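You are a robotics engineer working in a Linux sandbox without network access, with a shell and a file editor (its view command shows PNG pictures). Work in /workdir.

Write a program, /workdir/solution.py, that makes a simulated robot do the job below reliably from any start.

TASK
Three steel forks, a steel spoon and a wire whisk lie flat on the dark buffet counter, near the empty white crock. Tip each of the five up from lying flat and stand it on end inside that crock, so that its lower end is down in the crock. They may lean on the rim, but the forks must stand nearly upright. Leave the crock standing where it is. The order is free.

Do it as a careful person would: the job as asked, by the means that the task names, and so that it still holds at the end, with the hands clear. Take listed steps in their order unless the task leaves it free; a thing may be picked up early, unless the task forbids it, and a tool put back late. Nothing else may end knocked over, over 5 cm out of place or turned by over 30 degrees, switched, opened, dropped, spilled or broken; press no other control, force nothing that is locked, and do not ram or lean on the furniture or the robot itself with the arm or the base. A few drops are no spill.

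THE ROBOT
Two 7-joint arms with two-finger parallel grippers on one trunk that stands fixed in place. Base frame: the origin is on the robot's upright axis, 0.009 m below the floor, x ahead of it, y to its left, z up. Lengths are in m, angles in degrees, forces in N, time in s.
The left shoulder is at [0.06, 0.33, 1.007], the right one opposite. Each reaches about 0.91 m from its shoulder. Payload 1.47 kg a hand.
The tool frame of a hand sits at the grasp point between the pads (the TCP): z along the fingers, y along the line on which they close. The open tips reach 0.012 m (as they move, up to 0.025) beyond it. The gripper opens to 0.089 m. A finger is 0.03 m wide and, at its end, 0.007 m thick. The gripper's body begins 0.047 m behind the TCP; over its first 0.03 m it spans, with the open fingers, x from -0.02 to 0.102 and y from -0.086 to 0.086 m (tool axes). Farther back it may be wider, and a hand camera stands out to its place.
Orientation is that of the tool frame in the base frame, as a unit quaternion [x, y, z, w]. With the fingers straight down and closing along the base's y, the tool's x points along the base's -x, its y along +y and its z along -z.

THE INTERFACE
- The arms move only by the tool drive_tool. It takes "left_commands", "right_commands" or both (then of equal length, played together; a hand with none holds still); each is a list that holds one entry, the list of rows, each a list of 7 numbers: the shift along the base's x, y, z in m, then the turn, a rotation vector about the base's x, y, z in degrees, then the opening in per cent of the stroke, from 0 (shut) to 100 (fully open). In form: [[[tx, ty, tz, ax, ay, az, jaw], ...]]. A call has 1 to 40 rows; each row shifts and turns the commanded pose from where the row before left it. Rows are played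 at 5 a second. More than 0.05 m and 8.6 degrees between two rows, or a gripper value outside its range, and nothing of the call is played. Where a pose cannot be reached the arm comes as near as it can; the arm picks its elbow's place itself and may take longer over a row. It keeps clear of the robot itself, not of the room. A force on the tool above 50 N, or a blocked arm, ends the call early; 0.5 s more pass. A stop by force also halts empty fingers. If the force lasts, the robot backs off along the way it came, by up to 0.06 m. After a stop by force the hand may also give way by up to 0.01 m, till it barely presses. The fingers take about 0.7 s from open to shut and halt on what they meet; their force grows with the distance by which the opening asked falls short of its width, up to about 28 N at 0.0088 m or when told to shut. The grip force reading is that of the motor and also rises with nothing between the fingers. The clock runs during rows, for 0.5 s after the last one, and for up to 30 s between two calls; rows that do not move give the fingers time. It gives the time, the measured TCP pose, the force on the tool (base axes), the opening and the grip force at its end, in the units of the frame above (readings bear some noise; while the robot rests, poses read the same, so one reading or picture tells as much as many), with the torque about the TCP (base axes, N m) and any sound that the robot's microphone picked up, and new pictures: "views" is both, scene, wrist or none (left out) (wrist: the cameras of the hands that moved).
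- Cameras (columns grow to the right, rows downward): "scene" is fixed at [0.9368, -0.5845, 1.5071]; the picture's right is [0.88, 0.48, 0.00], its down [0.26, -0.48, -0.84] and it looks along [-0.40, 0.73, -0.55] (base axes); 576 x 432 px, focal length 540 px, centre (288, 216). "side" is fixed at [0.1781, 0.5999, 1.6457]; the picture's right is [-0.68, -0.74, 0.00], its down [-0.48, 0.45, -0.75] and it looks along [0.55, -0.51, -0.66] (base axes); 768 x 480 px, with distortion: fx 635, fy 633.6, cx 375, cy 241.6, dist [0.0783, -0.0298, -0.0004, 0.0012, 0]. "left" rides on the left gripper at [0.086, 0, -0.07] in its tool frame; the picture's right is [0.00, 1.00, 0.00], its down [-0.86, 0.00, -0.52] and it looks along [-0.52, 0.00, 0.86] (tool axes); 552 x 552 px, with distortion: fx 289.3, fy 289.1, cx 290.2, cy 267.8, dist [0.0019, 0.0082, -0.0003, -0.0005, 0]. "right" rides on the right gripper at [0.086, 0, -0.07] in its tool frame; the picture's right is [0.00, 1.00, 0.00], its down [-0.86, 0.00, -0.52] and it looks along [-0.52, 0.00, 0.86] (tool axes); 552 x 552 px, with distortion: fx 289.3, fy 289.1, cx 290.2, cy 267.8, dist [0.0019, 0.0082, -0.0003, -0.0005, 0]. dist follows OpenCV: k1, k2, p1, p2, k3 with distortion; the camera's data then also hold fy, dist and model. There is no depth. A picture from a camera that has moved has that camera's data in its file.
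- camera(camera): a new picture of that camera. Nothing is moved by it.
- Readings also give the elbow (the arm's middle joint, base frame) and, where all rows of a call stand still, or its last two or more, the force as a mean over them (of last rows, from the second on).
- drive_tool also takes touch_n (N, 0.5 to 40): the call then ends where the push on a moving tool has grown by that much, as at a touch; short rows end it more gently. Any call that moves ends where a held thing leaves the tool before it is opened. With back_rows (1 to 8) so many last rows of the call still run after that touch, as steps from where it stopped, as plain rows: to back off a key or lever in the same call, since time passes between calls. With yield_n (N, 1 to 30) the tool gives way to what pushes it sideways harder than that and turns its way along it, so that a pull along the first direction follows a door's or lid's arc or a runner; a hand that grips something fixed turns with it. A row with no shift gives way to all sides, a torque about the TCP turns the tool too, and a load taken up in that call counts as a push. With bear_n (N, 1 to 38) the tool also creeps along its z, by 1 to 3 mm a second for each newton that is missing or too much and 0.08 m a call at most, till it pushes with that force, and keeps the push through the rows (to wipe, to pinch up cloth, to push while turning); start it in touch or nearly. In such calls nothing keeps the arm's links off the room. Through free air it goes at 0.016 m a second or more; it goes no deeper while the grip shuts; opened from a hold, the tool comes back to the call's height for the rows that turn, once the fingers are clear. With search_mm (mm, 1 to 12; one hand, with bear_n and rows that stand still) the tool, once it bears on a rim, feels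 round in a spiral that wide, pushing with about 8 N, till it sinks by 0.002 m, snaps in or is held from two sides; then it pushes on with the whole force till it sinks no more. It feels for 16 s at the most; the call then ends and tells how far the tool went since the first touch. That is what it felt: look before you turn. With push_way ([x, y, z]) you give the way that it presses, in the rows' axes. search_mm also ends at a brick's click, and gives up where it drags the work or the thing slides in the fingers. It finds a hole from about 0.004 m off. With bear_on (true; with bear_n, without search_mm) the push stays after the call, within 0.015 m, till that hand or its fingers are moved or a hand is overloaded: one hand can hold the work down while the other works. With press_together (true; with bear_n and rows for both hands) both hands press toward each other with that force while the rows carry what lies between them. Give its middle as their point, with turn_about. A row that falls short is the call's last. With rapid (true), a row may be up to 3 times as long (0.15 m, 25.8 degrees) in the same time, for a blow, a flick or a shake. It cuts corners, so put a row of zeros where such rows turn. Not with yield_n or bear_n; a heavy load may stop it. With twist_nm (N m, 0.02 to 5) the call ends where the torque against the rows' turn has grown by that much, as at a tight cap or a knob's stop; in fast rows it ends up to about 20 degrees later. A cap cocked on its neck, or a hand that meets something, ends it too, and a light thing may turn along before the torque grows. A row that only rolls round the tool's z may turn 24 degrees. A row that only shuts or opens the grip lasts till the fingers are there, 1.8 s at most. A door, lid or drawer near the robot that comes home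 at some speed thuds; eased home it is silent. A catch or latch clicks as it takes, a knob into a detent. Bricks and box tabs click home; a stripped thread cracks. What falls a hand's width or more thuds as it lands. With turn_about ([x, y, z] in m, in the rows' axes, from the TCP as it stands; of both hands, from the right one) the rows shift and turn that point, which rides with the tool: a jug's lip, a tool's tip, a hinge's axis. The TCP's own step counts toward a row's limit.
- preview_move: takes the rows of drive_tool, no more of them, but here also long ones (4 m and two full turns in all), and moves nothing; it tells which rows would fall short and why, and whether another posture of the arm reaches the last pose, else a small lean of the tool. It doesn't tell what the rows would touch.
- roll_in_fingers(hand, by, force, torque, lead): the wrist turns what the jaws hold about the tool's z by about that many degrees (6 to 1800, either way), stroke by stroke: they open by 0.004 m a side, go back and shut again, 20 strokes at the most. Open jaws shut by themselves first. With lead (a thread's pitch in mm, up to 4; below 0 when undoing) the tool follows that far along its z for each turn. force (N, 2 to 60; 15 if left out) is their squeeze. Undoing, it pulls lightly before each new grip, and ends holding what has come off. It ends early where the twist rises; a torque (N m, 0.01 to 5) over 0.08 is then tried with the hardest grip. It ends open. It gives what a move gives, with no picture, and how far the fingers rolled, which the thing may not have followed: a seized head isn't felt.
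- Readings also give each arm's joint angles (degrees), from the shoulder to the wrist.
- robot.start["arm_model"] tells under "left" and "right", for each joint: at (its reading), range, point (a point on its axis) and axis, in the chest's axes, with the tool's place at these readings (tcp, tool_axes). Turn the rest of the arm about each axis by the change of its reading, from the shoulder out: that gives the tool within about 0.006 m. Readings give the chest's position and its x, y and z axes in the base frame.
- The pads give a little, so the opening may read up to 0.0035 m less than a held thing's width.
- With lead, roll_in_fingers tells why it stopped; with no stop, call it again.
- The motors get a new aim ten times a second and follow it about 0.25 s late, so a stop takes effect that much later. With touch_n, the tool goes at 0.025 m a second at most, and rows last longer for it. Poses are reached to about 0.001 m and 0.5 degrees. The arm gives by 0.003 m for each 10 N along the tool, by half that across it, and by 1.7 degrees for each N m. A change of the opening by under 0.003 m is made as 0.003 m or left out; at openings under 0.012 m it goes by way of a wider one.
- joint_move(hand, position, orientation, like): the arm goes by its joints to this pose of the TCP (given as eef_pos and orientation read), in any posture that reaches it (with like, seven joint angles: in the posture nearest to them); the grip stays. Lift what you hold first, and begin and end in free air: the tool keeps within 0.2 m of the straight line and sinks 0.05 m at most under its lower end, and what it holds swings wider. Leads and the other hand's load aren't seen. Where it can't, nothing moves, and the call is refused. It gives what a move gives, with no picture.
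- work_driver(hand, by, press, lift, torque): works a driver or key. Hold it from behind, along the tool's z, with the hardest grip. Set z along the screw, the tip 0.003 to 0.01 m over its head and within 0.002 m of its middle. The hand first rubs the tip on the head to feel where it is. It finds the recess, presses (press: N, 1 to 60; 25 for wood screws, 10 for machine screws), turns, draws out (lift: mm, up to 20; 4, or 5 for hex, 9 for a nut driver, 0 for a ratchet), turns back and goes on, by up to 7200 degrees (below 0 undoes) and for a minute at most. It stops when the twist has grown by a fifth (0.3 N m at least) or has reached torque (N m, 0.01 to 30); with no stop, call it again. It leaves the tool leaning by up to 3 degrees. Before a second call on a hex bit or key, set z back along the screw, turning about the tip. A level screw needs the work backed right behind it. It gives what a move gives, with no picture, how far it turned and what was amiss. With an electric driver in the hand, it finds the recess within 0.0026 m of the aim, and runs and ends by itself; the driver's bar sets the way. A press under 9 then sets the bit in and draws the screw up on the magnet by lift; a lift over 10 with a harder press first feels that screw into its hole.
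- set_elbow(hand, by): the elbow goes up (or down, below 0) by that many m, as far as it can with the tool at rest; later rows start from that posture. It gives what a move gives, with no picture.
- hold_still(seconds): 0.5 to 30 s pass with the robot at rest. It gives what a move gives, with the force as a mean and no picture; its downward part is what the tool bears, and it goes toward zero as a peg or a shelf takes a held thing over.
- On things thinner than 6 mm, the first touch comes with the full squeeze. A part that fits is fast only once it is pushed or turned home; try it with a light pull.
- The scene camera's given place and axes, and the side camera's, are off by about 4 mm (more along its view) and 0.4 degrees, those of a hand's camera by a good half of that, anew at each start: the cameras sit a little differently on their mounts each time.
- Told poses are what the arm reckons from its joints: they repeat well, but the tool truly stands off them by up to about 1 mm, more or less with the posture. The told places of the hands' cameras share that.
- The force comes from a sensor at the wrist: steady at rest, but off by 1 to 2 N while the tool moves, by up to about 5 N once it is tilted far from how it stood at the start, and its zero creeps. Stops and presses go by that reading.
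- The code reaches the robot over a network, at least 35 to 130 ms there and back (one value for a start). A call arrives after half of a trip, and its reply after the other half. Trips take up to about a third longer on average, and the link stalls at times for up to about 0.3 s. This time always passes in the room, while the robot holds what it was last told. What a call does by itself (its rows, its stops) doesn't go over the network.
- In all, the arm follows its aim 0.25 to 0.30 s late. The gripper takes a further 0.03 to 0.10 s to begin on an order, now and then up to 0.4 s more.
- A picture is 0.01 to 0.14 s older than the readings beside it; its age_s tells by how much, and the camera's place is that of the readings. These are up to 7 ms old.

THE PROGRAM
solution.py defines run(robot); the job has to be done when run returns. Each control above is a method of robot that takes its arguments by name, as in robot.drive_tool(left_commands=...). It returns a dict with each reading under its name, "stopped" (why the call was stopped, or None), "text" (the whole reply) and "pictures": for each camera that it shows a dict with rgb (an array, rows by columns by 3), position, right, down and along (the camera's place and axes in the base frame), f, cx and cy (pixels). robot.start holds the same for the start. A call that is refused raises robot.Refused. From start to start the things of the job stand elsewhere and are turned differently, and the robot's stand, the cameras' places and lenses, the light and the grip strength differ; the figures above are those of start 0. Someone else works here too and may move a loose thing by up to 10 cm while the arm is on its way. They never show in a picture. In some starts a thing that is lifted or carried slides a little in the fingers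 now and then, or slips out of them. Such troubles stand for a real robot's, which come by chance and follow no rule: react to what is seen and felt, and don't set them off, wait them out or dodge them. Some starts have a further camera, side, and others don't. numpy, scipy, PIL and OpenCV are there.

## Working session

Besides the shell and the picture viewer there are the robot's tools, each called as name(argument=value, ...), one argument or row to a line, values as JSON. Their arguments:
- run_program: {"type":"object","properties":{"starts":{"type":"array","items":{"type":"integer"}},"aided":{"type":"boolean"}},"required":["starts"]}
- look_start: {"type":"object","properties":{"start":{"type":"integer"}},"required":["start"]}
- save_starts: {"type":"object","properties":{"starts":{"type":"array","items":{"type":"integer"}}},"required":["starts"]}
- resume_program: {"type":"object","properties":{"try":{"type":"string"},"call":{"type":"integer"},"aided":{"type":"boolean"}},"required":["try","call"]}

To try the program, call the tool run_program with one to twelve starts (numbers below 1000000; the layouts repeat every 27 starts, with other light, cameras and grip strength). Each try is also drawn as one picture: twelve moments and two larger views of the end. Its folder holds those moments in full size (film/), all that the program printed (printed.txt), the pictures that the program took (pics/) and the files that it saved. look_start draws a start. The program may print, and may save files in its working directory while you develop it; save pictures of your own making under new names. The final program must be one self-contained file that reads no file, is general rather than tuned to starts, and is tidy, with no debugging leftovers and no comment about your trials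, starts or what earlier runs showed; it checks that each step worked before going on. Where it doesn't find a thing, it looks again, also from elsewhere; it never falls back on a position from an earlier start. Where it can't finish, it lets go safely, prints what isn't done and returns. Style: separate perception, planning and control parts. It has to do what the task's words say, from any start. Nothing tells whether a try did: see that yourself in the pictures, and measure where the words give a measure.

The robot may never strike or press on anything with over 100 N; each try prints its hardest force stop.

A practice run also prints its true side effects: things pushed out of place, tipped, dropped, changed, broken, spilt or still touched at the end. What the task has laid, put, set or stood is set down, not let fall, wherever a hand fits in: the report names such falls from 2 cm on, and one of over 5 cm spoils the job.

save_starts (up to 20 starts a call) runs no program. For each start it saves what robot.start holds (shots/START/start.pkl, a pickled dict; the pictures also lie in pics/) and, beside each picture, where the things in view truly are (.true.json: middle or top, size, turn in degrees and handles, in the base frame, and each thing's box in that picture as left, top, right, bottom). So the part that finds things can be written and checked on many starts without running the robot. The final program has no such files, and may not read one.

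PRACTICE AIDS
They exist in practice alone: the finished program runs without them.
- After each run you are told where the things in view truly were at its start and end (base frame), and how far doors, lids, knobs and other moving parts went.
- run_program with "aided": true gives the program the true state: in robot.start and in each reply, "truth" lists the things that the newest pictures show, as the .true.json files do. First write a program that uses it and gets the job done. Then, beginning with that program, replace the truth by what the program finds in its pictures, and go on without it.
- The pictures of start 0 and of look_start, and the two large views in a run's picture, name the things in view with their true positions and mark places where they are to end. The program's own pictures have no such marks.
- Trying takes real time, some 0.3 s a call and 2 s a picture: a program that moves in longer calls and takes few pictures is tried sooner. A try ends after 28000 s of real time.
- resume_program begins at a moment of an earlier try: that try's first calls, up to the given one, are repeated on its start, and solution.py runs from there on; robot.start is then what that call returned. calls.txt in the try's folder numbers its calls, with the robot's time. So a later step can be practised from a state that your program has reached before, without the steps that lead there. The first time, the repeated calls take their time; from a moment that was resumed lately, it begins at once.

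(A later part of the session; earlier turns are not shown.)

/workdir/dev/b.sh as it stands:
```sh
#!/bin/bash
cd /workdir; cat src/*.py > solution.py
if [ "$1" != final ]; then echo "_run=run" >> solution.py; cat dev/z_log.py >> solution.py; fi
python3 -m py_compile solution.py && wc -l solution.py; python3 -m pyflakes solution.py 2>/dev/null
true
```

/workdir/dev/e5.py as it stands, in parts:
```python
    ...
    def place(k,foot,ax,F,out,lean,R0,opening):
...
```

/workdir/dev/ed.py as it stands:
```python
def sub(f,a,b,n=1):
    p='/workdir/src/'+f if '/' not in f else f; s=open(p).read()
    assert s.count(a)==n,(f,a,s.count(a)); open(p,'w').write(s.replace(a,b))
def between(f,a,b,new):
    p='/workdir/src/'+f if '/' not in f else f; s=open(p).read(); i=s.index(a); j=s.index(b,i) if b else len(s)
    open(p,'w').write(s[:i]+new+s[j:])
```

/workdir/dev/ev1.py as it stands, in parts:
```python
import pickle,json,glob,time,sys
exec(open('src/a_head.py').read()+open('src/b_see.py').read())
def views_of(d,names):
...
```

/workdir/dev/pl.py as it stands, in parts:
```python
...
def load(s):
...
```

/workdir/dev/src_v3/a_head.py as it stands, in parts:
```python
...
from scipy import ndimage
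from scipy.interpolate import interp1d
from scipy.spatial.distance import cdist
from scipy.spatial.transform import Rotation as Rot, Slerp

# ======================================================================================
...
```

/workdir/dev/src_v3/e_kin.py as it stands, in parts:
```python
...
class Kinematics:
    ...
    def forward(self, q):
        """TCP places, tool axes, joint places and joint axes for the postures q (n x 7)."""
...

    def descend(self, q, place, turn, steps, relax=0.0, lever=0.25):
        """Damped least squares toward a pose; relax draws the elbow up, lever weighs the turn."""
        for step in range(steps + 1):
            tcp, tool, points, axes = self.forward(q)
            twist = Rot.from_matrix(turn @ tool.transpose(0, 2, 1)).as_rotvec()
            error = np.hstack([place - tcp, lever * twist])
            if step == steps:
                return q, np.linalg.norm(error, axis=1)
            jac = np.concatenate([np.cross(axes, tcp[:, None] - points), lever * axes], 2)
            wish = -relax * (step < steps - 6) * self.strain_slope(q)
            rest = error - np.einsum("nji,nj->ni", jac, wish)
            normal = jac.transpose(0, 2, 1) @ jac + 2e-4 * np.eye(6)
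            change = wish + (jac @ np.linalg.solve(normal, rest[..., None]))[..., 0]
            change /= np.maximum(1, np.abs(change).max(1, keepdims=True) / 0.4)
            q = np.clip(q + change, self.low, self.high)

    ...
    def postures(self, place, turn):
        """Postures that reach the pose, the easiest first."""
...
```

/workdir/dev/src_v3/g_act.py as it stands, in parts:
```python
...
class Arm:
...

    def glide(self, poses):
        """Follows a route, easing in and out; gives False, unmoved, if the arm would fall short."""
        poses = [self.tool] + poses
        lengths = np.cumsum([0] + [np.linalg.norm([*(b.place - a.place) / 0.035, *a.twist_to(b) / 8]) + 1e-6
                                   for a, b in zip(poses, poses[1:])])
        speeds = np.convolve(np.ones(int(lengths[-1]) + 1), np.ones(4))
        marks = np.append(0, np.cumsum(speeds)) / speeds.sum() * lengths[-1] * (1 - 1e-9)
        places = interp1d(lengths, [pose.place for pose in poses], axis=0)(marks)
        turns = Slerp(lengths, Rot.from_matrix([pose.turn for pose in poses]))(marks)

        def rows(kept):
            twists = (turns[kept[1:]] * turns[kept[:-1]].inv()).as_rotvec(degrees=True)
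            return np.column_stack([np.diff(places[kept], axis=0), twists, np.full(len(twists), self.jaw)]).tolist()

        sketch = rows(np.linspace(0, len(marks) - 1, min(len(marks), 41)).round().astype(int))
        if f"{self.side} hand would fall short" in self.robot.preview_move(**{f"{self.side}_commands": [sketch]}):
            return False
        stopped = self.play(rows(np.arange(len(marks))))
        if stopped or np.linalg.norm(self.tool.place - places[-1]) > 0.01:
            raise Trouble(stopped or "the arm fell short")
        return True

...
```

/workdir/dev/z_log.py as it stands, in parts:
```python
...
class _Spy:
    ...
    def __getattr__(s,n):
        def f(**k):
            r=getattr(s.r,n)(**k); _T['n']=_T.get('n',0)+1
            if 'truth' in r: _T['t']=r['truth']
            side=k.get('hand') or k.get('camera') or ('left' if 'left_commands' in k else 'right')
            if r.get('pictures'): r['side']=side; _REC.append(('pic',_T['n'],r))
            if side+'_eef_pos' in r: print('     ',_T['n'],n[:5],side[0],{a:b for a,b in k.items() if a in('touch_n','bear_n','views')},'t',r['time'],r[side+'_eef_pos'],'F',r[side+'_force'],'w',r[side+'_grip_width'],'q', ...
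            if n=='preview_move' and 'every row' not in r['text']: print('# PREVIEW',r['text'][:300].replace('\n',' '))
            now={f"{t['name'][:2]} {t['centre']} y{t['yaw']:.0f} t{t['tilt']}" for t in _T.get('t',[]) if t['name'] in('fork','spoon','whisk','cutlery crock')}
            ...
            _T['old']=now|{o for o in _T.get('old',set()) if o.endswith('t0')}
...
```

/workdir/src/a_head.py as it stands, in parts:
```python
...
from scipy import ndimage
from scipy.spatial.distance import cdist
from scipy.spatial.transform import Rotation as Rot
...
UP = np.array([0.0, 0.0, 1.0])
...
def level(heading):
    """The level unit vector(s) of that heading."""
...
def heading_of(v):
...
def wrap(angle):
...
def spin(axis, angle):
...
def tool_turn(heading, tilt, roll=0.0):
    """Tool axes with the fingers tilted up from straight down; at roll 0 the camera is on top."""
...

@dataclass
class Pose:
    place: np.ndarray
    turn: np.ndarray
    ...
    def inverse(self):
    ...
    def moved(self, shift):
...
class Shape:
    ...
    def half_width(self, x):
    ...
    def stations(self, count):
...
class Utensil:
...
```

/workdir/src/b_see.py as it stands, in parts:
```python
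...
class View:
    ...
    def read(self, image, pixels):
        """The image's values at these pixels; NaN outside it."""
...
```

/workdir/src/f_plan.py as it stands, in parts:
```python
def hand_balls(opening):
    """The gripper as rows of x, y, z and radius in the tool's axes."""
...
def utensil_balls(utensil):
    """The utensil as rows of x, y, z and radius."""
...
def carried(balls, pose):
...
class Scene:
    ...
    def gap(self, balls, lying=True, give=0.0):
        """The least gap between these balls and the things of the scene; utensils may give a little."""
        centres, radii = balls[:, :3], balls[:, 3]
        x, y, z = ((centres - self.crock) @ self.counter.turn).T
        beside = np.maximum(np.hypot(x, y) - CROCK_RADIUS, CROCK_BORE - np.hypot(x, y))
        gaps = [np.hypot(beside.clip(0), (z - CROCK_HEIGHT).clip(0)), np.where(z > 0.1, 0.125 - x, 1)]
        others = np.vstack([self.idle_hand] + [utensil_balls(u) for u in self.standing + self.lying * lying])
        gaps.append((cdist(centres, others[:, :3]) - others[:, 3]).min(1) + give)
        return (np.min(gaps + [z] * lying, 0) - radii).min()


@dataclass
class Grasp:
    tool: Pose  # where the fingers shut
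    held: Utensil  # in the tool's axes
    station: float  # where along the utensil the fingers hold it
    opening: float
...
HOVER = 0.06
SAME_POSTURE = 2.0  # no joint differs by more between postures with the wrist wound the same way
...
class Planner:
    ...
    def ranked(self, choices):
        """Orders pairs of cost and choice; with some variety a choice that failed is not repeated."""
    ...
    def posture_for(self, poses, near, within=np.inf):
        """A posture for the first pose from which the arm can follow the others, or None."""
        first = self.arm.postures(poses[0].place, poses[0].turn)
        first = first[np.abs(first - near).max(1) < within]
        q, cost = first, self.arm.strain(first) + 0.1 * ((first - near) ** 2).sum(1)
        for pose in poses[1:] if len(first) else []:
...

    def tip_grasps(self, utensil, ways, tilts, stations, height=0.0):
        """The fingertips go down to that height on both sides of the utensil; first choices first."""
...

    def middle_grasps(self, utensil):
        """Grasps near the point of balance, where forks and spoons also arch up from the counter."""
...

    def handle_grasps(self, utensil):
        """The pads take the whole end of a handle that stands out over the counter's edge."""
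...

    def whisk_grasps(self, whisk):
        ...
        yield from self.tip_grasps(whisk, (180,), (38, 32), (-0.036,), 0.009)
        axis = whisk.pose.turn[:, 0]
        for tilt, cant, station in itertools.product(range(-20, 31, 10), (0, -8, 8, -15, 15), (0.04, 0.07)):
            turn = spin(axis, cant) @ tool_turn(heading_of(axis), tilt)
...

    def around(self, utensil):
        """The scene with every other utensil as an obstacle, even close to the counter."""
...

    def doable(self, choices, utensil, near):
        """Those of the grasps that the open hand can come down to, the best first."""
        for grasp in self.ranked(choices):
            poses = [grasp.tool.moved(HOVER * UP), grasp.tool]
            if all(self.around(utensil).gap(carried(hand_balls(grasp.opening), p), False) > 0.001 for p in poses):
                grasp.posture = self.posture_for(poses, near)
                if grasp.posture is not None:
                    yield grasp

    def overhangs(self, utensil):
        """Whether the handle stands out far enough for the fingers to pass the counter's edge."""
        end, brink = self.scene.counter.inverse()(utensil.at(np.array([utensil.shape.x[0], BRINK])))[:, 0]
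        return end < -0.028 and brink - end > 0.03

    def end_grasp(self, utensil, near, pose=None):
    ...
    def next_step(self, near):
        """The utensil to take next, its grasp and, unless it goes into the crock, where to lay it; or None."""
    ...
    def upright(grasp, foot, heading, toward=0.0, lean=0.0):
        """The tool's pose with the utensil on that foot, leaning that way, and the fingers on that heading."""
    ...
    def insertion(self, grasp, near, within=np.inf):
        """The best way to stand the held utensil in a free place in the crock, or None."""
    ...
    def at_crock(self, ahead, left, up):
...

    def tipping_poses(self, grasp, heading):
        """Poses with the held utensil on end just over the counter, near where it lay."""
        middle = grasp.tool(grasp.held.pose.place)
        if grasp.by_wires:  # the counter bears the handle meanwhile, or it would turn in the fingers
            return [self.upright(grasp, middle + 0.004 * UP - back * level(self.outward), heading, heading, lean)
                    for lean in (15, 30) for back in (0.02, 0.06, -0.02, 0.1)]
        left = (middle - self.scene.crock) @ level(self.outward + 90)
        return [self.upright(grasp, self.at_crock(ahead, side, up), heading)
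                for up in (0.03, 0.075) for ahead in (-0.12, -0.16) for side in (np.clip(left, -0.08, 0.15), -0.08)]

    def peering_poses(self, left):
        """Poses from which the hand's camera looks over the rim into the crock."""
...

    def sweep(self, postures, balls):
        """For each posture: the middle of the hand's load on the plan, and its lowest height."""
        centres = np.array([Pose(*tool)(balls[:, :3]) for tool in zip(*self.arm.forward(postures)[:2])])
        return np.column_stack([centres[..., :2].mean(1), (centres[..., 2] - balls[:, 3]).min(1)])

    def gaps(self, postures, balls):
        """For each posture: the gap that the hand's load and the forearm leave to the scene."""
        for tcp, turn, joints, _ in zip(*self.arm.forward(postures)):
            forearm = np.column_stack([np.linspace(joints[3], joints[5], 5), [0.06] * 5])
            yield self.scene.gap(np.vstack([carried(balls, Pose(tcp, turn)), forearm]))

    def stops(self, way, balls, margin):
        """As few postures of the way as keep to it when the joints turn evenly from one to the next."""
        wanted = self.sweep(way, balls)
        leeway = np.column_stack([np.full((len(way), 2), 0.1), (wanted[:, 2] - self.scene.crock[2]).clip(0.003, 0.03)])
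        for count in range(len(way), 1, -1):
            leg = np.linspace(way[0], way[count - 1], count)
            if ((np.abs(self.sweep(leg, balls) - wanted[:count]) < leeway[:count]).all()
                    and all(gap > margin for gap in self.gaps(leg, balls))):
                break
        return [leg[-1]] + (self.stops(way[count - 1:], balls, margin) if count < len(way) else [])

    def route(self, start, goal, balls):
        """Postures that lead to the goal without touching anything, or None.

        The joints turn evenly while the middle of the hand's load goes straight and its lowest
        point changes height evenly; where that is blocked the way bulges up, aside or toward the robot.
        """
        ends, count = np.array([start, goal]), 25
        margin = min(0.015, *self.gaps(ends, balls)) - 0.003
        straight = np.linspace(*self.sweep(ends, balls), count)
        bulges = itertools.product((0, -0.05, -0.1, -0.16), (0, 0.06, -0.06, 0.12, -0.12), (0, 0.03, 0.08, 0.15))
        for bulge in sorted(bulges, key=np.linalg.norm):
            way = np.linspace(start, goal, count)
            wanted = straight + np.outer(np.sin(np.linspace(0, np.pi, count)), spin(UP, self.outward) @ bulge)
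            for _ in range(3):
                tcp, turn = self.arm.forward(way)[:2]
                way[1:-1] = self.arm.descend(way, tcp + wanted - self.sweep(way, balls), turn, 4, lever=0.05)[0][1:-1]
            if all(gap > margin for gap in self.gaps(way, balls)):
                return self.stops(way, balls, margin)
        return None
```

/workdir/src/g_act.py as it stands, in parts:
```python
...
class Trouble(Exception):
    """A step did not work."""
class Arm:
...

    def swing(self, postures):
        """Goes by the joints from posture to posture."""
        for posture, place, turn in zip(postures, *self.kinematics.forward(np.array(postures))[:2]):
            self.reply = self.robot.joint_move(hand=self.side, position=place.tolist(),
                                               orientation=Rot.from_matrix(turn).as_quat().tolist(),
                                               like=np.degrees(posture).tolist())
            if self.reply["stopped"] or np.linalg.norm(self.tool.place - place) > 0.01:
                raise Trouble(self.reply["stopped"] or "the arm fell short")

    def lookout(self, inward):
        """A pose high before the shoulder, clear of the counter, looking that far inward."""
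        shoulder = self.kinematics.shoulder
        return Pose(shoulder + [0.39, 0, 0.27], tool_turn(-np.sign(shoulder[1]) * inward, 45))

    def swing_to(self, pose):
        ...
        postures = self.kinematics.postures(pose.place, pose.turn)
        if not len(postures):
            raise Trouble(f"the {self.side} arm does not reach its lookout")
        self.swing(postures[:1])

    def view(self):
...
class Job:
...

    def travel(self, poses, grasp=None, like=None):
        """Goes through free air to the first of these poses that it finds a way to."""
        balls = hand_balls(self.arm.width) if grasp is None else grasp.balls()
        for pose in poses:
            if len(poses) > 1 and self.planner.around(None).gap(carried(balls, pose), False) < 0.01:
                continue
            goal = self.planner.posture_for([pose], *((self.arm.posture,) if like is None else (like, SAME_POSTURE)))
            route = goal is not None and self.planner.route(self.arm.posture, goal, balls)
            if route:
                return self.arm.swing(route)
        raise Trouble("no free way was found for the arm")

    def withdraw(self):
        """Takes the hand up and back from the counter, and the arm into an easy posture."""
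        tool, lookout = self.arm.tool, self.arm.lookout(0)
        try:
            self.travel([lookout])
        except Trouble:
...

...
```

```bash
cd /workdir && cat > /tmp/e.py <<'E'
exec(open('/workdir/dev/ed.py').read())
old=open('/workdir/dev/src_v3/g_act.py').read()
glide=old[old.index('    def glide(self'):old.index('    def lookout')]
glide=glide.replace('def glide(self, poses):','def glide(self, way):').replace('"""Follows a route, easing in and out;','"""Takes the tool along the way, easing in and out;').replace('poses = [self.tool] + poses','poses = [self.tool] + self.kinematics.tools(way[1:])')
sub('a_head.py','from scipy.spatial.distance','from scipy.interpolate import interp1d\nfrom scipy.spatial.distance')
sub('a_head.py',' as Rot\n',' as Rot, Slerp\n')
sub('e_kin.py','    def descend(','''    def tools(self, q):
        return [Pose(*tool) for tool in zip(*self.forward(np.array(q))[:2])]

    def descend(''')
between('g_act.py','    def swing(self','    def lookout',glide+'''    def swing(self, postures):
        """Goes by the joints from posture to posture; gives False if one of them is refused."""
        for posture, tool in zip(postures, self.kinematics.tools(postures)):
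            try:
                self.reply = self.robot.joint_move(hand=self.side, position=tool.place.tolist(),
                                                   orientation=Rot.from_matrix(tool.turn).as_quat().tolist(),
                                                   like=np.degrees(posture).tolist())
            except self.robot.Refused:
                return False
            if self.reply["stopped"]:
                raise Trouble(self.reply["stopped"])
        return True

''')
sub('g_act.py','''        if not len(postures):
            raise Trouble(f"the {self.side} arm does not reach its lookout")
        self.swing(postures[:1])
''','''        if not any(self.swing([posture]) for posture in postures):
            raise Trouble(f"the {self.side} arm does not reach its lookout")
''')
between('g_act.py','    def travel(','    def withdraw','''    def travel(self, poses, grasp=None, like=None):
        """Goes through free air to the first of these poses that it finds a way to.

        Gliding is gentler to a load; going by the joints also brings the elbow back into place.
        """
        arm, planner = self.arm, self.planner
        balls = hand_balls(arm.width) if grasp is None else grasp.balls()
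        poses = [pose for pose in poses if planner.around(None).gap(carried(balls, pose), False) > 0.01] or poses[:1]
        for gliding, pose in itertools.product((like is not None, like is None), poses):
            goal = planner.posture_for([pose], *((arm.posture,) if like is None else (like, SAME_POSTURE)))
            ways = [] if goal is None else planner.routes(arm.posture, goal, balls)
            for way in itertools.islice(ways, 4 if gliding else 1):
                if arm.glide(way) if gliding else arm.swing(planner.stops(way, balls)):
                    return
        raise Trouble("no free way was found for the arm")

''')
between('f_plan.py','    def sweep(self',None,'''    def sweep(self, postures, balls):
        """For each posture: the middle of the hand's load on the plan, and its lowest height."""
        centres = np.array([tool(balls[:, :3]) for tool in self.arm.tools(postures)])
        return np.column_stack([centres[..., :2].mean(1), (centres[..., 2] - balls[:, 3]).min(1)])

    def passable(self, way, balls):
        """Whether the load and the forearm keep clear all the way, or as clear as at its ends."""
        def gaps(postures):
            for tool, forearm in zip(self.arm.tools(postures), self.arm.forearms(postures)):
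                moving = np.vstack([carried(balls, tool), forearm])
                yield self.scene.gap(moving), self.scene.room(moving)

        margins = np.min([(0.015, 0.015), *gaps(way[[0, -1]])], 0) - 0.003
        return all((pair > margins).all() for pair in gaps(way))

    def routes(self, start, goal, balls):
        """Ways, as rows of postures, that lead to the goal without touching anything.

        The joints turn evenly while the middle of the hand's load goes straight and its lowest
        point changes height evenly; where that is blocked the way bulges up, aside or toward the robot.
        """
        straight = np.linspace(*self.sweep([start, goal], balls), 25)
        bulges = itertools.product((0, -0.05, -0.1, -0.16), (0, 0.06, -0.06, 0.12, -0.12), (0, 0.03, 0.08, 0.15))
        for bulge in sorted(bulges, key=np.linalg.norm):
            way = np.linspace(start, goal, len(straight))
            wanted = straight + np.outer(np.sin(np.linspace(0, np.pi, len(way))), spin(UP, self.outward) @ bulge)
            for _ in range(3):
                tcp, turn = self.arm.forward(way)[:2]
                way[1:-1] = self.arm.descend(way, tcp + wanted - self.sweep(way, balls), turn, 4, lever=0.05)[0][1:-1]
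            if self.passable(way, balls):
                yield way

    def stops(self, way, balls):
        """As few postures of the way as keep to it when the joints turn evenly from one to the next."""
        wanted = self.sweep(way, balls)
        for count in range(len(way), 1, -1):
            leg = np.linspace(way[0], way[count - 1], count)
            if (np.abs(self.sweep(leg, balls) - wanted[:count]) < [0.1, 0.1, 0.02]).all() and self.passable(leg, balls):
                break
        return [leg[-1]] + (self.stops(way[count - 1:], balls) if count < len(way) else [])
''')
sub('e_kin.py','    def descend(','''    def forearms(self, q):
        """For each posture: the arm from the elbow to the wrist, as rows of x, y, z and radius."""
        return [np.column_stack([np.linspace(joints[3], joints[5], 5), [0.065] * 5]) for joints in self.forward(q)[2]]

    def descend(''')
sub('f_plan.py','''@dataclass
class Scene:
    """What is known of the room. Whatever is on the counter behind the crock counts as a wall."""''','''# The buffet's other things may stand anywhere in these boxes: their low and high corners,
# reckoned from the crock into the counter, to the left and up.
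SURROUNDINGS = np.array([[(0.125, -1, 0.1), (1, 1, 1)],  # cereal dispensers
                         [(-1, 0.4, -1), (1, 1, 0.34)],  # milk jug, fruit bowl and chafing dish
                         [(0, -1, -1), (1, -0.16, 0.2)],  # toaster
                         [(-0.29, -1, -1), (0, -0.23, 0.1)]])  # bread board


@dataclass
class Scene:
    """What is known of the room."""''')
sub('f_plan.py',''', np.where(z > 0.1, 0.125 - x, 1)]''',']')
sub('f_plan.py','''        x, y, z = ((centres - self.crock) @ self.counter.turn).T
''','''        x, y, z = (centres - self.crock).T
''')
sub('f_plan.py','''- radii).min()

''','''- radii).min()

    def room(self, balls):
        """How far these balls keep out of the surroundings; below zero if they reach in."""
        places = ((balls[:, :3] - self.crock) @ self.counter.turn)[:, None]
        return (np.maximum(SURROUNDINGS[:, 0] - places, places - SURROUNDINGS[:, 1]).max(2) - balls[:, 3:]).min()

''')
sub('f_plan.py','''        first = first[np.abs(first - near).max(1) < within]
''','''        roomy = np.array([self.scene.room(forearm) for forearm in self.arm.forearms(first)]) > 0
        first = first[roomy & (np.abs(first - near).max(1) < within)]
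''')
between('f_plan.py','    def doable(','    def overhangs','''    def doable(self, choices, utensil, near):
        """Those of the grasps that the open hand can come down to, the best first."""
        def intrusion(grasp):
            return max(0, 0.005 - self.scene.room(carried(hand_balls(grasp.opening), grasp.tool)))

        others = self.around(utensil)
        for grasp in self.ranked((cost + intrusion(grasp) / 0.005, grasp) for cost, grasp in choices):
            poses = [grasp.tool.moved(HOVER * UP), grasp.tool]
            if all(others.gap(carried(hand_balls(grasp.opening), pose), False) > 0.001 for pose in poses):
                grasp.posture = self.posture_for(poses, near)
                if grasp.posture is not None:
                    yield grasp

''')
z='/workdir/dev/z_log.py'
s=open(z).read()
s=s.replace("            now={","            if 'leant' in r['text']: print('# LEANT',[l for l in r['text'].split('\\n') if 'leant' in l])\n            now={")
s=s.replace("r=getattr(s.r,n)(**k);","try: r=getattr(s.r,n)(**k)\n            except s.Refused as e: print('# REFUSED',n,e); raise\n           ")
open(z,'w').write(s)
E
python3 /tmp/e.py; dev/b.sh; grep -n "gap(" src/*.py | cut -c1-170
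```

```text
1394 solution.py
src/f_plan.py:45:    def gap(self, balls, lying=True, give=0.0):
src/f_plan.py:190:            if all(others.gap(carried(hand_balls(grasp.opening), pose), False) > 0.001 for pose in poses):
src/f_plan.py:239:                if self.around(utensil).gap(utensil_balls(Utensil(utensil.shape, pose)), False) < 0.02:
src/f_plan.py:299:            return all(self.scene.gap(carried(balls, pose), False, give) > margin for pose in poses)
src/f_plan.py:350:                yield self.scene.gap(moving), self.scene.room(moving)
src/g_act.py:150:        poses = [pose for pose in poses if planner.around(None).gap(carried(balls, pose), False) > 0.01] or poses[:1]
```

```bash
cd /workdir && cat > /tmp/e.py <<'E'
exec(open('/workdir/dev/ed.py').read())
sub('f_plan.py','''                         [(-0.29, -1, -1), (0, -0.23, 0.1)]])  # bread board''','''                         [(-0.29, -1, -1), (-0.03, -0.21, 0.03)],  # bread board
                         [(-0.17, -1, -1), (-0.05, -0.25, 0.1)]])  # loaves''')
sub('f_plan.py','''            if all(others.gap(carried(hand_balls(grasp.opening), pose), False) > 0.001 for pose in poses):
''','''            above, down = (carried(hand_balls(grasp.opening), pose) for pose in poses)
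            if min(others.room(above) + 0.005, others.gap(above, False), others.gap(down, False)) > 0.001:
''')
sub('f_plan.py','''            return all(self.scene.gap(carried(balls, pose), False, give) > margin for pose in poses)
''','''            swept = np.vstack([carried(balls, pose) for pose in poses])
            return min(self.scene.gap(swept, False, give), self.scene.room(swept)) > margin
''')
sub('g_act.py','''if planner.around(None).gap(carried(balls, pose), False) > 0.01] or poses[:1]''','''if planner.roomy(carried(balls, pose))] or poses[:1]''')
sub('f_plan.py','''                if self.around(utensil).gap(utensil_balls(Utensil(utensil.shape, pose)), False) < 0.02:
''','''                if not self.roomy(utensil_balls(Utensil(utensil.shape, pose)), utensil, 0.02):
''')
sub('f_plan.py','''    def doable(''','''    def roomy(self, balls, utensil=None, margin=0.01):
        """Whether these balls keep that margin from everything but the counter and that utensil."""
        return min(self.around(utensil).gap(balls, False), self.scene.room(balls)) > margin

    def doable(''')
E
python3 /tmp/e.py; dev/b.sh
cat > dev/st.py <<'E'
# stress test of the planner with disturbed layouts, routes included
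exec(open('dev/pl.py').read().split("if __name__")[0])
def way(P,q,poses,balls,like=None):
    poses=[p for p in poses if P.roomy(carried(balls,p))] or poses[:1]
    for p in poses:
        g=P.posture_for([p],*((q,) if like is None else (like,SAME_POSTURE)))
        w=None if g is None else next(P.routes(q,g,balls),None)
        if w is not None: P.q3=max(P.q3,np.abs(w[:,2]).max()); return g
    raise KeyError
def at(P,q,p): return P.arm.descend(q[None],p.place,p.turn,20)[0][0]
def sim2(P):
    sc=P.scene; q=P.arm.postures(sc.counter.place+0.22*UP,tool_turn(P.outward,45))[0]; out=[]; fails=0
    for step in range(20):
        if not sc.lying or fails>2: break
        t=time.time(); P.variety=2*fails; s=P.next_step(q); P.q3=0
        if not s: out.append('NONE:'+''.join(u.shape.name[0] for u in sc.lying)); fails+=1; continue
        u,g,laid=s; what='aim'
        try:
            q=way(P,q,[g.tool.moved(HOVER*UP)],hand_balls(0.088),g.posture); sc.lying.remove(u)
            q1=at(P,q,g.tool.moved((0.004 if g.by_wires else 0.03)*UP))
            if laid:
                what='lay'; q=way(P,q1,[laid.tool.moved(0.03*UP)],laid.balls(),laid.posture); q=at(P,q,laid.tool.moved(HOVER*UP))
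                u.pose=laid.tool@laid.held.pose; sc.lying.append(u); out.append(u.shape.name[0])
            else:
                I=P.insertion(g,q1); what='tip'
                q1=way(P,q1,P.tipping_poses(g,heading_of(I.way_in[0].turn[:,2])),g.balls(),I.posture); what='over'
                q1=way(P,q1,I.way_in[:1],g.balls(),I.posture); sc.standing.append(I.standing); q=at(P,q1,I.way_out[-1]); what='peer'
                for l in(0.07,-0.07): q=way(P,q,P.peering_poses(l),hand_balls(0.088))
                out.append('C' if g.by_wires else u.shape.name[0].upper())
                if P.dbg[-1] or (u.shape is WHISK and not 40<P.dbg[0]<50): out[-1]+=str(P.dbg)
            fails=0
        except KeyError:
            out.append('NOWAY:'+u.shape.name[0]+what); fails+=1
            if u not in sc.lying and what!='peer': sc.lying.append(u)
        if P.q3>0.8: out[-1]+=f'<q3 {np.degrees(P.q3):.0f}>'
        if time.time()-t>12: out[-1]+=f'({time.time()-t:.0f}s)'
    return out
def disturbed(s):
    P=load(s%27); R=np.random.default_rng(s); sc=P.scene; txt=''
    if s>=27:
      for u in [sc.lying[1],sc.lying[R.choice([0,2,3,4])]]:
        old=u.pose
        for _ in range(100):
            u.pose=Pose(old.place+R.uniform(0.04,0.1)*level(R.uniform(0,360)),spin(UP,R.uniform(-180,180) if s%2 else R.uniform(-15,15))@old.turn)
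            b=utensil_balls(u)
            if sc.counter.inverse()(u.pose.place)[0]>0.035 and P.around(u).gap(b,False)>0.012 and sc.room(b)>0 and ((b[:,:3]-sc.crock)@sc.counter.turn)[:,0].max()<0.07: break
        else: u.pose=old
        txt+=f"{u.shape.name[0]}{np.round(100*sc.counter.inverse()(u.pose.place)[:2]).astype(int)}{wrap(heading_of(u.pose.turn[:,0])-P.outward):.0f} "
    return P,txt
if __name__=='__main__':
    for s in map(int,sys.argv[1:]):
        P,txt=disturbed(s); print(s,txt,*sim2(P),flush=True)
E
export OMP_NUM_THREADS=1 OPENBLAS_NUM_THREADS=1; time (timeout 560 python3 dev/st.py $(seq 0 39) > /tmp/a 2>&1 & timeout 560 python3 dev/st.py $(seq 40 80) > /tmp/b 2>&1; wait; cat /tmp/a /tmp/b)
```

```text
1401 solution.py
0  s S C f F f F f F
1  s S W f F f F<q3 61> f F
2  s S C<q3 57> f F f F f F
3  s S C f F f F<q3 82> f F
4  f s S C<q3 91> F f F f F
5  s S W f F f F f F
6  s S W f F f F f F
7  s S C f F f F<q3 99> f F
8  s S C<q3 84> f F f F f F
9  s S C f F f F<q3 94> f F
10  s S W f F f F f F
11  s S C f F f F f F
12  s S C f F f F<q3 50> f F
13  s S C f F f F f F
14  s S C<q3 104> f F f F f F
15  s S C f F<q3 68> f F<q3 52> f F
16  s S C f F f F f F
17  s S W f F f F f F
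18  s S C f F f F f F
19  s S C f F f F f F
20  s S W f F f F f F
21  s S W f F f F<q3 55> f F
22  s S C f F f F f F
23  s S C f F f F f F
24  s S C f F f F f F
25  s S W f F f F<q3 100> f F
26  s S C f F f F f F
27 w[16 27]165 s[  9 -14]-163  s s S C f F f F f F
28 w[10 25]-140 f[ 8 -4]9  s S W f F f F<q3 61> f F
29 w[ 6 24]-88 f[13 12]-117  s S W f F f F f F
30 w[10 24]16 s[ 11 -18]32  s S C f F f F<q3 82> f F
31 w[ 9 20]139 f[10 -4]-77  f s S W F f F f F
32 w[12 33]-176 f[10 19]63  s S W f F f F f F
33 w[18 29]172 f[15 12]-132  s S W f F f F f F
34 w[14 26]10 s[ 16 -15]18  s S C f F f F<q3 99> f F
35 w[20 25]98 s[ 21 -13]162  s S w W f F f F f F
36 w[17 12]8 f[ 13 -14]27  s S C f F f F<q3 94> f F
37 w[ 7 28]26 s[  7 -14]-141  s S C f F f F f F
38 w[10 15]-18 s[ 10 -15]-4  s S W f F f F f F
39 w[17 26]-18 f[ 8 12]5  s S C f F f F<q3 50> f F
40 w[18 17]-29 f[11  3]19  s S C<q3 62> f F f<q3 47> F f F
41 w[14 30]107 f[ 6 -6]133  s S f f f F F F NONE:w NONE:w NONE:w
42 w[19 21]42 s[ 12 -19]12  s S C f F<q3 68> f F<q3 52> f F
43 w[19 21]163 f[7 0]8  s S W f F f F f F
44 w[11 22]178 f[ 4 -5]11  s S W F f F f F
45 w[ 8 26]74 f[4 9]46  s S C<q3 98> f F f F f F
46 w[12 21]20 f[9 4]20  s S C f F f F f F
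47 w[ 7 23]60 s[ 20 -14]-155  s S W f F f F f F
48 w[ 4 26]-178 s[ 11 -13]12  s S W f F f F<q3 55> f F
49 w[ 4 27]53 s[  9 -16]166  s S C<q3 67> f F f F f F
50 w[ 9 11]-1 f[ 8 -5]-170  s S C f F f F f F
51 w[ 5 25]7 f[ 9 -4]-175  s S C f F f F f F
52 w[ 7 15]-171 f[11  8]6  s S W f F f F<q3 100> f F
53 w[ 5 29]-149 f[ 5 12]46  s S W f F f F f F
54 w[18 27]-129 f[ 7 -7]21  s S C f F f F f F
55 w[17 25]19 f[12 12]79  s S C f F f F<q3 57> f F
56 w[17 25]3 f[ 4 -9]22  s S C<q3 66> F f F f F
57 w[17 26]-12 s[ 10 -13]-179  s S C<q3 51> f F f F<q3 82> f F
58 w[ 8 24]-57 f[ 4 -4]-26  s S w C<q3 90> F f F f F
59 w[16 22]49 f[14 14]-138  s S C f F f F f F
60 w[ 8 19]180 s[ 16 -12]13  s S W f F f F f F
61 w[17 25]72 f[ 11 -13]-177  s S C f F f F<q3 99> f F
62 w[19 29]-71 f[17 -9]130  s S f f f F F F NONE:w NONE:w NONE:w
63 w[16 26]13 f[ 11 -10]-6  s S C<q3 59> f F f F<q3 94> f F
64 w[17 33]-161 f[17  7]27  s S W f F f F f F
65 w[ 7 25]-120 s[ 10 -18]5  s S W f F f F f F
66 w[20 25]55 f[ 7 12]11  s S NOWAY:wtip NOWAY:wtip NOWAY:wtip
67 w[16 23]133 f[ 5 11]97  s s S W f F f F f F
68 w[16 14]-21 f[ 8 -8]-52  s S C<q3 78> f F f F f F
69 w[21 22]98 s[ 11 -16]21  s S C f F<q3 68> f F<q3 52> f F
70 w[ 6 24]32 f[7 0]8  s S W f F f F f F
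71 w[11 16]-2 f[16  8]-160  s S C f F f F f F
72 w[15 25]0 f[ 7 13]4  s S C f F f F f F
73 w[12 23]-169 f[12 12]140  s S W f F f F f F
74 w[11 14]-153 s[  9 -14]-21  s S W f F f F f F
75 w[12 18]-30 f[11  1]-27  s S C f F f F<q3 55> f F
76 w[ 8 27]11 f[4 5]-3  s S C<q3 53> F f F f F
77 w[12 23]-47 s[  6 -17]-174  s S W f F f F f F
78 w[ 7 19]6 f[ 5 -5]6  s S C F f F f F
79 w[10 13]-7 s[ 12 -16]35  s S C f F f F<q3 100> f F
80 w[13 23]58 f[12  8]20  s S C f F f F f F
real	3m32.671s
user	6m49.360s
sys	0m0.245s
```

```bash
cd /workdir && cat > /tmp/d.py <<'E'
exec(open('dev/st.py').read().split("if __name__=='__main__':\n    for")[0])
_way=way
def way(P,q,poses,balls,like=None):
    if len(poses)==8:
        print('  like',np.degrees(like).round().astype(int),'from',np.degrees(q).round().astype(int))
        for p in poses[:int(os.environ.get('N',1))]:
            g=P.posture_for([p],like,SAME_POSTURE); b=carried(balls,p)
            print('    ',round(P.around(None).gap(b,False),3),round(P.scene.room(b),3),g if g is None else np.degrees(g).round().astype(int))
    return _way(P,q,poses,balls,like)
for s in map(int,sys.argv[1:]):
    P,txt=disturbed(s); print(s,txt,*sim2(P),flush=True)
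E
python3 /tmp/d.py 7 8; N=8 python3 /tmp/d.py 66 | sed -n 10,19p
```

```text
  like [-15  31   9  62  34  57 122] from [ 21   1   1 139 -93  20 115]
     0.022 0.11 [ -3   4   3 116  56  33  99]AttributeError: 'NoneType' object has no attribute 'degrees'

The above exception was the direct cause of the following exception:

Traceback (most recent call last):
  File "/tmp/d.py", line 11, in <module>
    P,txt=disturbed(s); print(s,txt,*sim2(P),flush=True)
                                     ~~~~^^^
  File "<string>", line 28, in sim2
  File "/tmp/d.py", line 5, in way
    print('  like',np.degrees(like).round().astype(int),'from',np.degrees(q).round().astype(int))
                   ~~~~~~~~~~^^^^^^
TypeError: loop of ufunc does not support argument 0 of type NoneType which has no callable degrees method
AttributeError: 'NoneType' object has no attribute 'degrees'

The above exception was the direct cause of the following exception:

Traceback (most recent call last):
  File "/tmp/d.py", line 11, in <module>
    P,txt=disturbed(s); print(s,txt,*sim2(P),flush=True)
                                     ~~~~^^^
  File "<string>", line 28, in sim2
  File "/tmp/d.py", line 5, in way
    print('  like',np.degrees(like).round().astype(int),'from',np.degrees(q).round().astype(int))
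                   ~~~~~~~~~~^^^^^^
TypeError: loop of ufunc does not support argument 0 of type NoneType which has no callable degrees method
```

```bash
cd /workdir && sed -i 's/if len(poses)==8:/if len(poses)==8 and like is not None:/' /tmp/d.py; python3 /tmp/d.py 7 8; N=8 python3 /tmp/d.py 66 | sed -n 10,19p
```

```text
  like [-15  31   9  62  34  57 122] from [ 21   1   1 139 -93  20 115]
     0.022 0.11 [ -3   4   3 116  56  33  99]
  like [ -3  23   1 104  -2 -32   2] from [-15  40   0  75   0  65  -9]
     0.079 0.165 [-34  17   5 128 -42 -40  23]
  like [-21  35   9  54  36  72 112] from [ 34   5   0 149  70 -30 -35]
     0.056 0.11 [ -8   7   4 110  52  45  95]
  like [ 39  13 -43 100  22  19 165] from [-50 -12  48 158 -30  -9  38]
     0.06 0.133 None
  like [  18   35   -9   54  -36   72 -112] from [-12  -5   8 165   5 -25  -1]
     0.06 0.117 [ 10   8  -4 108 -52  49 -92]
7  s S C f F f F<q3 99> f F
  like [   2   12   -4   87  -42   54 -114] from [  8 -29  10 165 -63  40 113]
     0.026 0.092 [  0 -10   3 128 -56  45 -91]
  like [ 59  38 -69 117  38 -40   5] from [10 58 -3 46 -7 67 84]
     0.09 0.136 [ 68  75 -84  97   3   4  73]
  like [   9   14   -4   81  -43   69 -104] from [ 18 -11   6 150 -65  46 120]
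     0.022 0.133 [ 15  -1   0 115 -51  63 -81]
  like [  -4   -4   -5  109  -16   31 -158] from [ 26  -1   1 138 -63  50 121]
     0.061 0.149 [  -1  -13    7  133  -46   24 -117]
  like [-18   3   0  99  31  41 135] from [ 33   9  -2 126 -60  52 119]
     0.125 0.131 [ -8 -13  15 138  26  11 154]
8  s S C<q3 84> f F f F f F
  like [ -29   49   59   73  106   31 -146] from [  0  55  -4  54 -11  56  43]
     0.114 -0.045 None
     0.118 -0.053 None
     0.122 -0.037 [ -30   46   25   76   95   54 -127]
     0.126 -0.061 None
     0.111 -0.01 [ -25   41   21   79   82   45 -114]
     0.112 -0.018 [ -30   34   23   89   85   46 -119]
     0.105 -0.002 [ -23   50   25   66   73   42 -107]
     0.119 -0.026 [ -28   27   17   99   91   52 -123]
  like [ -29   49   59   73  106   31 -146] from [  0  55  -4  54 -11  56  43]
```

```bash
cd /workdir && cat > /tmp/e.py <<'E'
exec(open('/workdir/dev/ed.py').read())
sub('f_plan.py','''        first = first[roomy & (''','''        elbow_up = np.abs(first[:, 2]) < 0.6 + 0.25 * self.variety
        first = first[roomy & elbow_up & (''')
between('f_plan.py','    def middle_grasps(','    def handle_grasps','''    def round_grasps(self, whisk, ways, stations):
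        """The fingers come down round the whisk, and may lean to either side of it; first choices first."""
        axis = whisk.pose.turn[:, 0]
        leans = itertools.product(range(-20, 31, 10), (0, -8, 8, -15, 15, -25, 25))
        for way, (tilt, cant), station in itertools.product(ways, leans, stations):
            heading = heading_of(axis) + way
            turn = spin(axis, cant) @ tool_turn(heading, tilt)
            tool = Pose(whisk.at(station) - 0.008 * turn[:, 2], turn)
            opening = 2 * WHISK.half_width(station + 0.015) + 0.02
            balls = carried(hand_balls(opening), tool)
            tool = tool.moved(max(0, whisk.pose.place[2] - (balls[:, 2] - balls[:, 3]).min()) * UP)
            cost = abs(wrap(heading - self.outward)) / 90 + abs(tilt) / 20 + (cant / 10) ** 2 + stations.index(station)
            yield cost + 1.3, Grasp(tool, Utensil(WHISK, tool.inverse() @ whisk.pose), station, opening)

    def middle_grasps(self, utensil):
        """Grasps near the point of balance, where forks and spoons also arch up from the counter."""
        if utensil.shape is WHISK:
            return self.round_grasps(utensil, (0, 180), (-0.05, -0.08))
        return self.tip_grasps(utensil, (0, 180), (0, 20, 35, 50), (-0.002, 0.018))

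''')
between('f_plan.py','''        axis = whisk.pose.turn[:, 0]
        for tilt, cant, station''','    def around(','''        yield from self.round_grasps(whisk, (0,), (0.04, 0.07))

''')
between('f_plan.py','    def tipping_poses(','    def peering_poses','''    def tipping_poses(self, grasp, heading):
        """Poses with the held utensil on end just over the counter, near where it lay."""
        ahead, left, _ = (grasp.tool(grasp.held.pose.place) - self.scene.crock) @ spin(UP, self.outward)
        if grasp.by_wires:  # the counter bears the handle meanwhile, or it would turn in the fingers
            feet = [self.at_crock(ahead - back, side, 0.007) for side in (left, 0.16) for back in (0.02, 0.06, -0.02, 0.1)]
            return [self.upright(grasp, foot, heading, heading, lean) for lean in (15, 30) for foot in feet]
        return [self.upright(grasp, self.at_crock(ahead, side, up), heading)
                for up in (0.03, 0.075) for ahead in (-0.12, -0.16) for side in (np.clip(left, -0.08, 0.15), -0.08)]

''')
E
python3 /tmp/e.py; dev/b.sh; sed -i "s/out.append('C' if g.by_wires else/out.append(f'C{np.degrees(np.arcsin(g.tool.turn[2,1])):.0f}' if g.by_wires else/" dev/st.py
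export OMP_NUM_THREADS=1 OPENBLAS_NUM_THREADS=1; time (timeout 570 python3 dev/st.py $(seq 0 49) > /tmp/a 2>&1 & timeout 570 python3 dev/st.py $(seq 50 95) > /tmp/b 2>&1; wait; cat /tmp/a /tmp/b | grep -Ev ' s S (W|C-?0)( f)? F( f)? F f F$'); wc -l /tmp/a /tmp/b
```

```text
1408 solution.py
0  s S C0 f NOWAY:ftip F f F f F
1  s S W f F f NOWAY:ftip F f F
3  s S C0 f F f NOWAY:ftip F<q3 59> f F
4  f s S C-15 F f F f F
8  s S C-8 f F f F f F
9  s S C0 f F f NOWAY:ftip F<q3 54> f F
12  s S C0 f F f NOWAY:ftip F<q3 50> f F
15  s S C0 f F f F<q3 52> f F
21  s S W f F f NOWAY:ftip F f F
22  s S C0 f F f NOWAY:ftip F<q3 56> f F
27 w[16 27]165 s[  9 -14]-163  s s S C0 f NOWAY:ftip F f F f F
28 w[10 25]-140 f[ 8 -4]9  s S W f F f NOWAY:ftip F f F
30 w[10 24]16 s[ 11 -18]32  s S C0 f F f NOWAY:ftip F<q3 59> f F
35 w[20 25]98 s[ 21 -13]162  s S C25 f F f F f F
36 w[17 12]8 f[ 13 -14]27  s S C0 f F f NOWAY:ftip F<q3 54> f F
39 w[17 26]-18 f[ 8 12]5  s S C0 f F f NOWAY:ftip F<q3 50> f F
40 w[18 17]-29 f[11  3]19  s S C0 f F f<q3 47> F f F
41 w[14 30]107 f[ 6 -6]133  s S C25 f F f F f F
42 w[19 21]42 s[ 12 -19]12  s S C0 f F f F<q3 52> f F
48 w[ 4 26]-178 s[ 11 -13]12  s S W f F f NOWAY:ftip F f F
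49 w[ 4 27]53 s[  9 -16]166  s S C0 f F f NOWAY:ftip F<q3 56> f F
54 w[18 27]-129 f[ 7 -7]21  s S C0 f NOWAY:ftip F f F f F
55 w[17 25]19 f[12 12]79  s S C0 f F f NOWAY:ftip F<q3 57> f F
57 w[17 26]-12 s[ 10 -13]-179  s S C0 f F f NOWAY:ftip F<q3 59> f F
58 w[ 8 24]-57 f[ 4 -4]-26  s S C-25 F f F f F
62 w[19 29]-71 f[17 -9]130  s S f f f F F F NONE:w NONE:w NONE:w
63 w[16 26]13 f[ 11 -10]-6  s S C0 f F f NOWAY:ftip F<q3 54> f F
66 w[20 25]55 f[ 7 12]11  s S C0 f F f NOWAY:ftip F<q3 50> f F
69 w[21 22]98 s[ 11 -16]21  s S C0 f F f F<q3 52> f F
75 w[12 18]-30 f[11  1]-27  s S C0 f F f NOWAY:ftip F<q3 55> f F
76 w[ 8 27]11 f[4 5]-3  s S C0 F f NOWAY:ftip F<q3 56> f F
81 w[ 5 22]-144 s[  6 -16]12  s S C0 f NOWAY:ftip F f F f F
82 w[13 31]-136 f[ 4 -3]3  s S W F f NOWAY:ftip F<q3 56> f F
84 w[12 26]24 f[5 8]11  s S C0 F f NOWAY:ftip F<q3 59> f F
85 w[12 24]-39 f[10 -3]123  s S w C-15 f F f F f F
90 w[ 4 17]9 f[7 0]11  s S C0 f F f NOWAY:ftip F<q3 54> f F
93 w[ 6 22]28 f[14 10]-178  s S C0 f F f NOWAY:ftip F<q3 50> f F
95 w[ 9 29]-54 f[  7 -12]154  s S C-15 f F f F f F
  50 /tmp/a
  46 /tmp/b
  96 total
real	4m12.468s
user	8m15.522s
sys	0m0.220s
```

```bash
cd /workdir && cat > /tmp/e.py <<'E'
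exec(open('/workdir/dev/ed.py').read())
sub('f_plan.py','def round_grasps(self, whisk, ways, stations):','def round_grasps(self, whisk, ways, cants, stations):')
sub('f_plan.py','''        leans = itertools.product(range(-20, 31, 10), (0, -8, 8, -15, 15, -25, 25))
        for way, (tilt, cant), station in itertools.product(ways, leans, stations):''','''        for way, tilt, cant, station in itertools.product(ways, range(-20, 31, 10), cants, stations):''')
sub('f_plan.py','(0, 180), (-0.05, -0.08))','(0, 180), range(-45, 46, 15), (-0.05, -0.08))')
sub('f_plan.py','(0,), (0.04, 0.07))','(0,), range(-16, 17, 8), (0.04, 0.07))')
sub('f_plan.py','''        return [self.upright(grasp, self.at_crock(ahead, side, up), heading)
                for up in (0.03, 0.075) for ahead in (-0.12, -0.16) for side in (np.clip(left, -0.08, 0.15), -0.08)]
''','''        feet = [self.at_crock(ahead, side, up)
                for up in (0.03, 0.075) for ahead in (-0.12, -0.16) for side in (np.clip(left, -0.08, 0.15), -0.08)]
        return [self.upright(grasp, foot, heading + veer) for foot in feet for veer in (0, -25, 25)]
''')
E
python3 /tmp/e.py; dev/b.sh
export OMP_NUM_THREADS=1 OPENBLAS_NUM_THREADS=1; time (timeout 570 python3 dev/st.py 0 1 3 4 9 12 15 21 22 35 41 58 62 $(seq 100 125) > /tmp/a 2>&1 & timeout 570 python3 dev/st.py $(seq 130 150) $(seq 166 27 330) $(seq 170 27 330) $(seq 176 27 330) > /tmp/b 2>&1; wait; cat /tmp/a /tmp/b | grep -Ev ' s S (W|C-?0)( f)? F( f)? F f F$'); wc -l /tmp/a /tmp/b
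```

```text
1408 solution.py
4  f s S C-16 F f F f F
15  s S C0 f F f F<q3 52> f F
35 w[20 25]98 s[ 21 -13]162  s S w W f F f F f F
41 w[14 30]107 f[ 6 -6]133  s S w W f F f F f F
58 w[ 8 24]-57 f[ 4 -4]-26  s S w C-16 F f F f F
62 w[19 29]-71 f[17 -9]130  s S w C-16 f F f F f F
116 w[ 7 24]-63 s[ 13 -17]-23  s S C-8 f F f F f F
121 w[13 15]13 f[ 16 -10]155  s S C0 f<q3 47> F f F f F
123 w[16 17]-174 s[ 5 -7]18  S W f F f F<q3 52> f F
135 w[17 20]44 f[  8 -12]-131  s S C8 f f F f F f F
145 w[12 35]1 f[12  5]-152  s S C-8 f F f F f F
149 w[12 26]75 f[ 18 -13]-91  s S C8 f F f F f F
150 w[13 27]28 f[ 4 -4]3  s S C0 F<q3 64> f F f F
166 w[ 9 18]-35 f[12 10]-40  f s S C-16 F f F f F
193 w[11 13]-54 f[4 3]-51  f s S C-8 F F f F
220 w[17 12]-46 f[12  7]-37  f s S w C-16 F f F f F
247 w[ 7 19]-44 f[  5 -11]-36  s S C-16 F f F f F
328 w[10 22]-40 f[  7 -11]28  s S w C-16 f F f F f F
278 w[10 24]-60 f[ 7 -4]-46  s S C-8 f F f F f F
176 w[20 24]-0 s[ 14 -17]-18  s S w C-8 f F f F f F
230 w[21 24]3 f[ 9 -6]-31  s S w C-8 f F f F f F
  39 /tmp/a
  40 /tmp/b
  79 total
real	3m41.667s
user	7m5.139s
sys	0m0.174s
```

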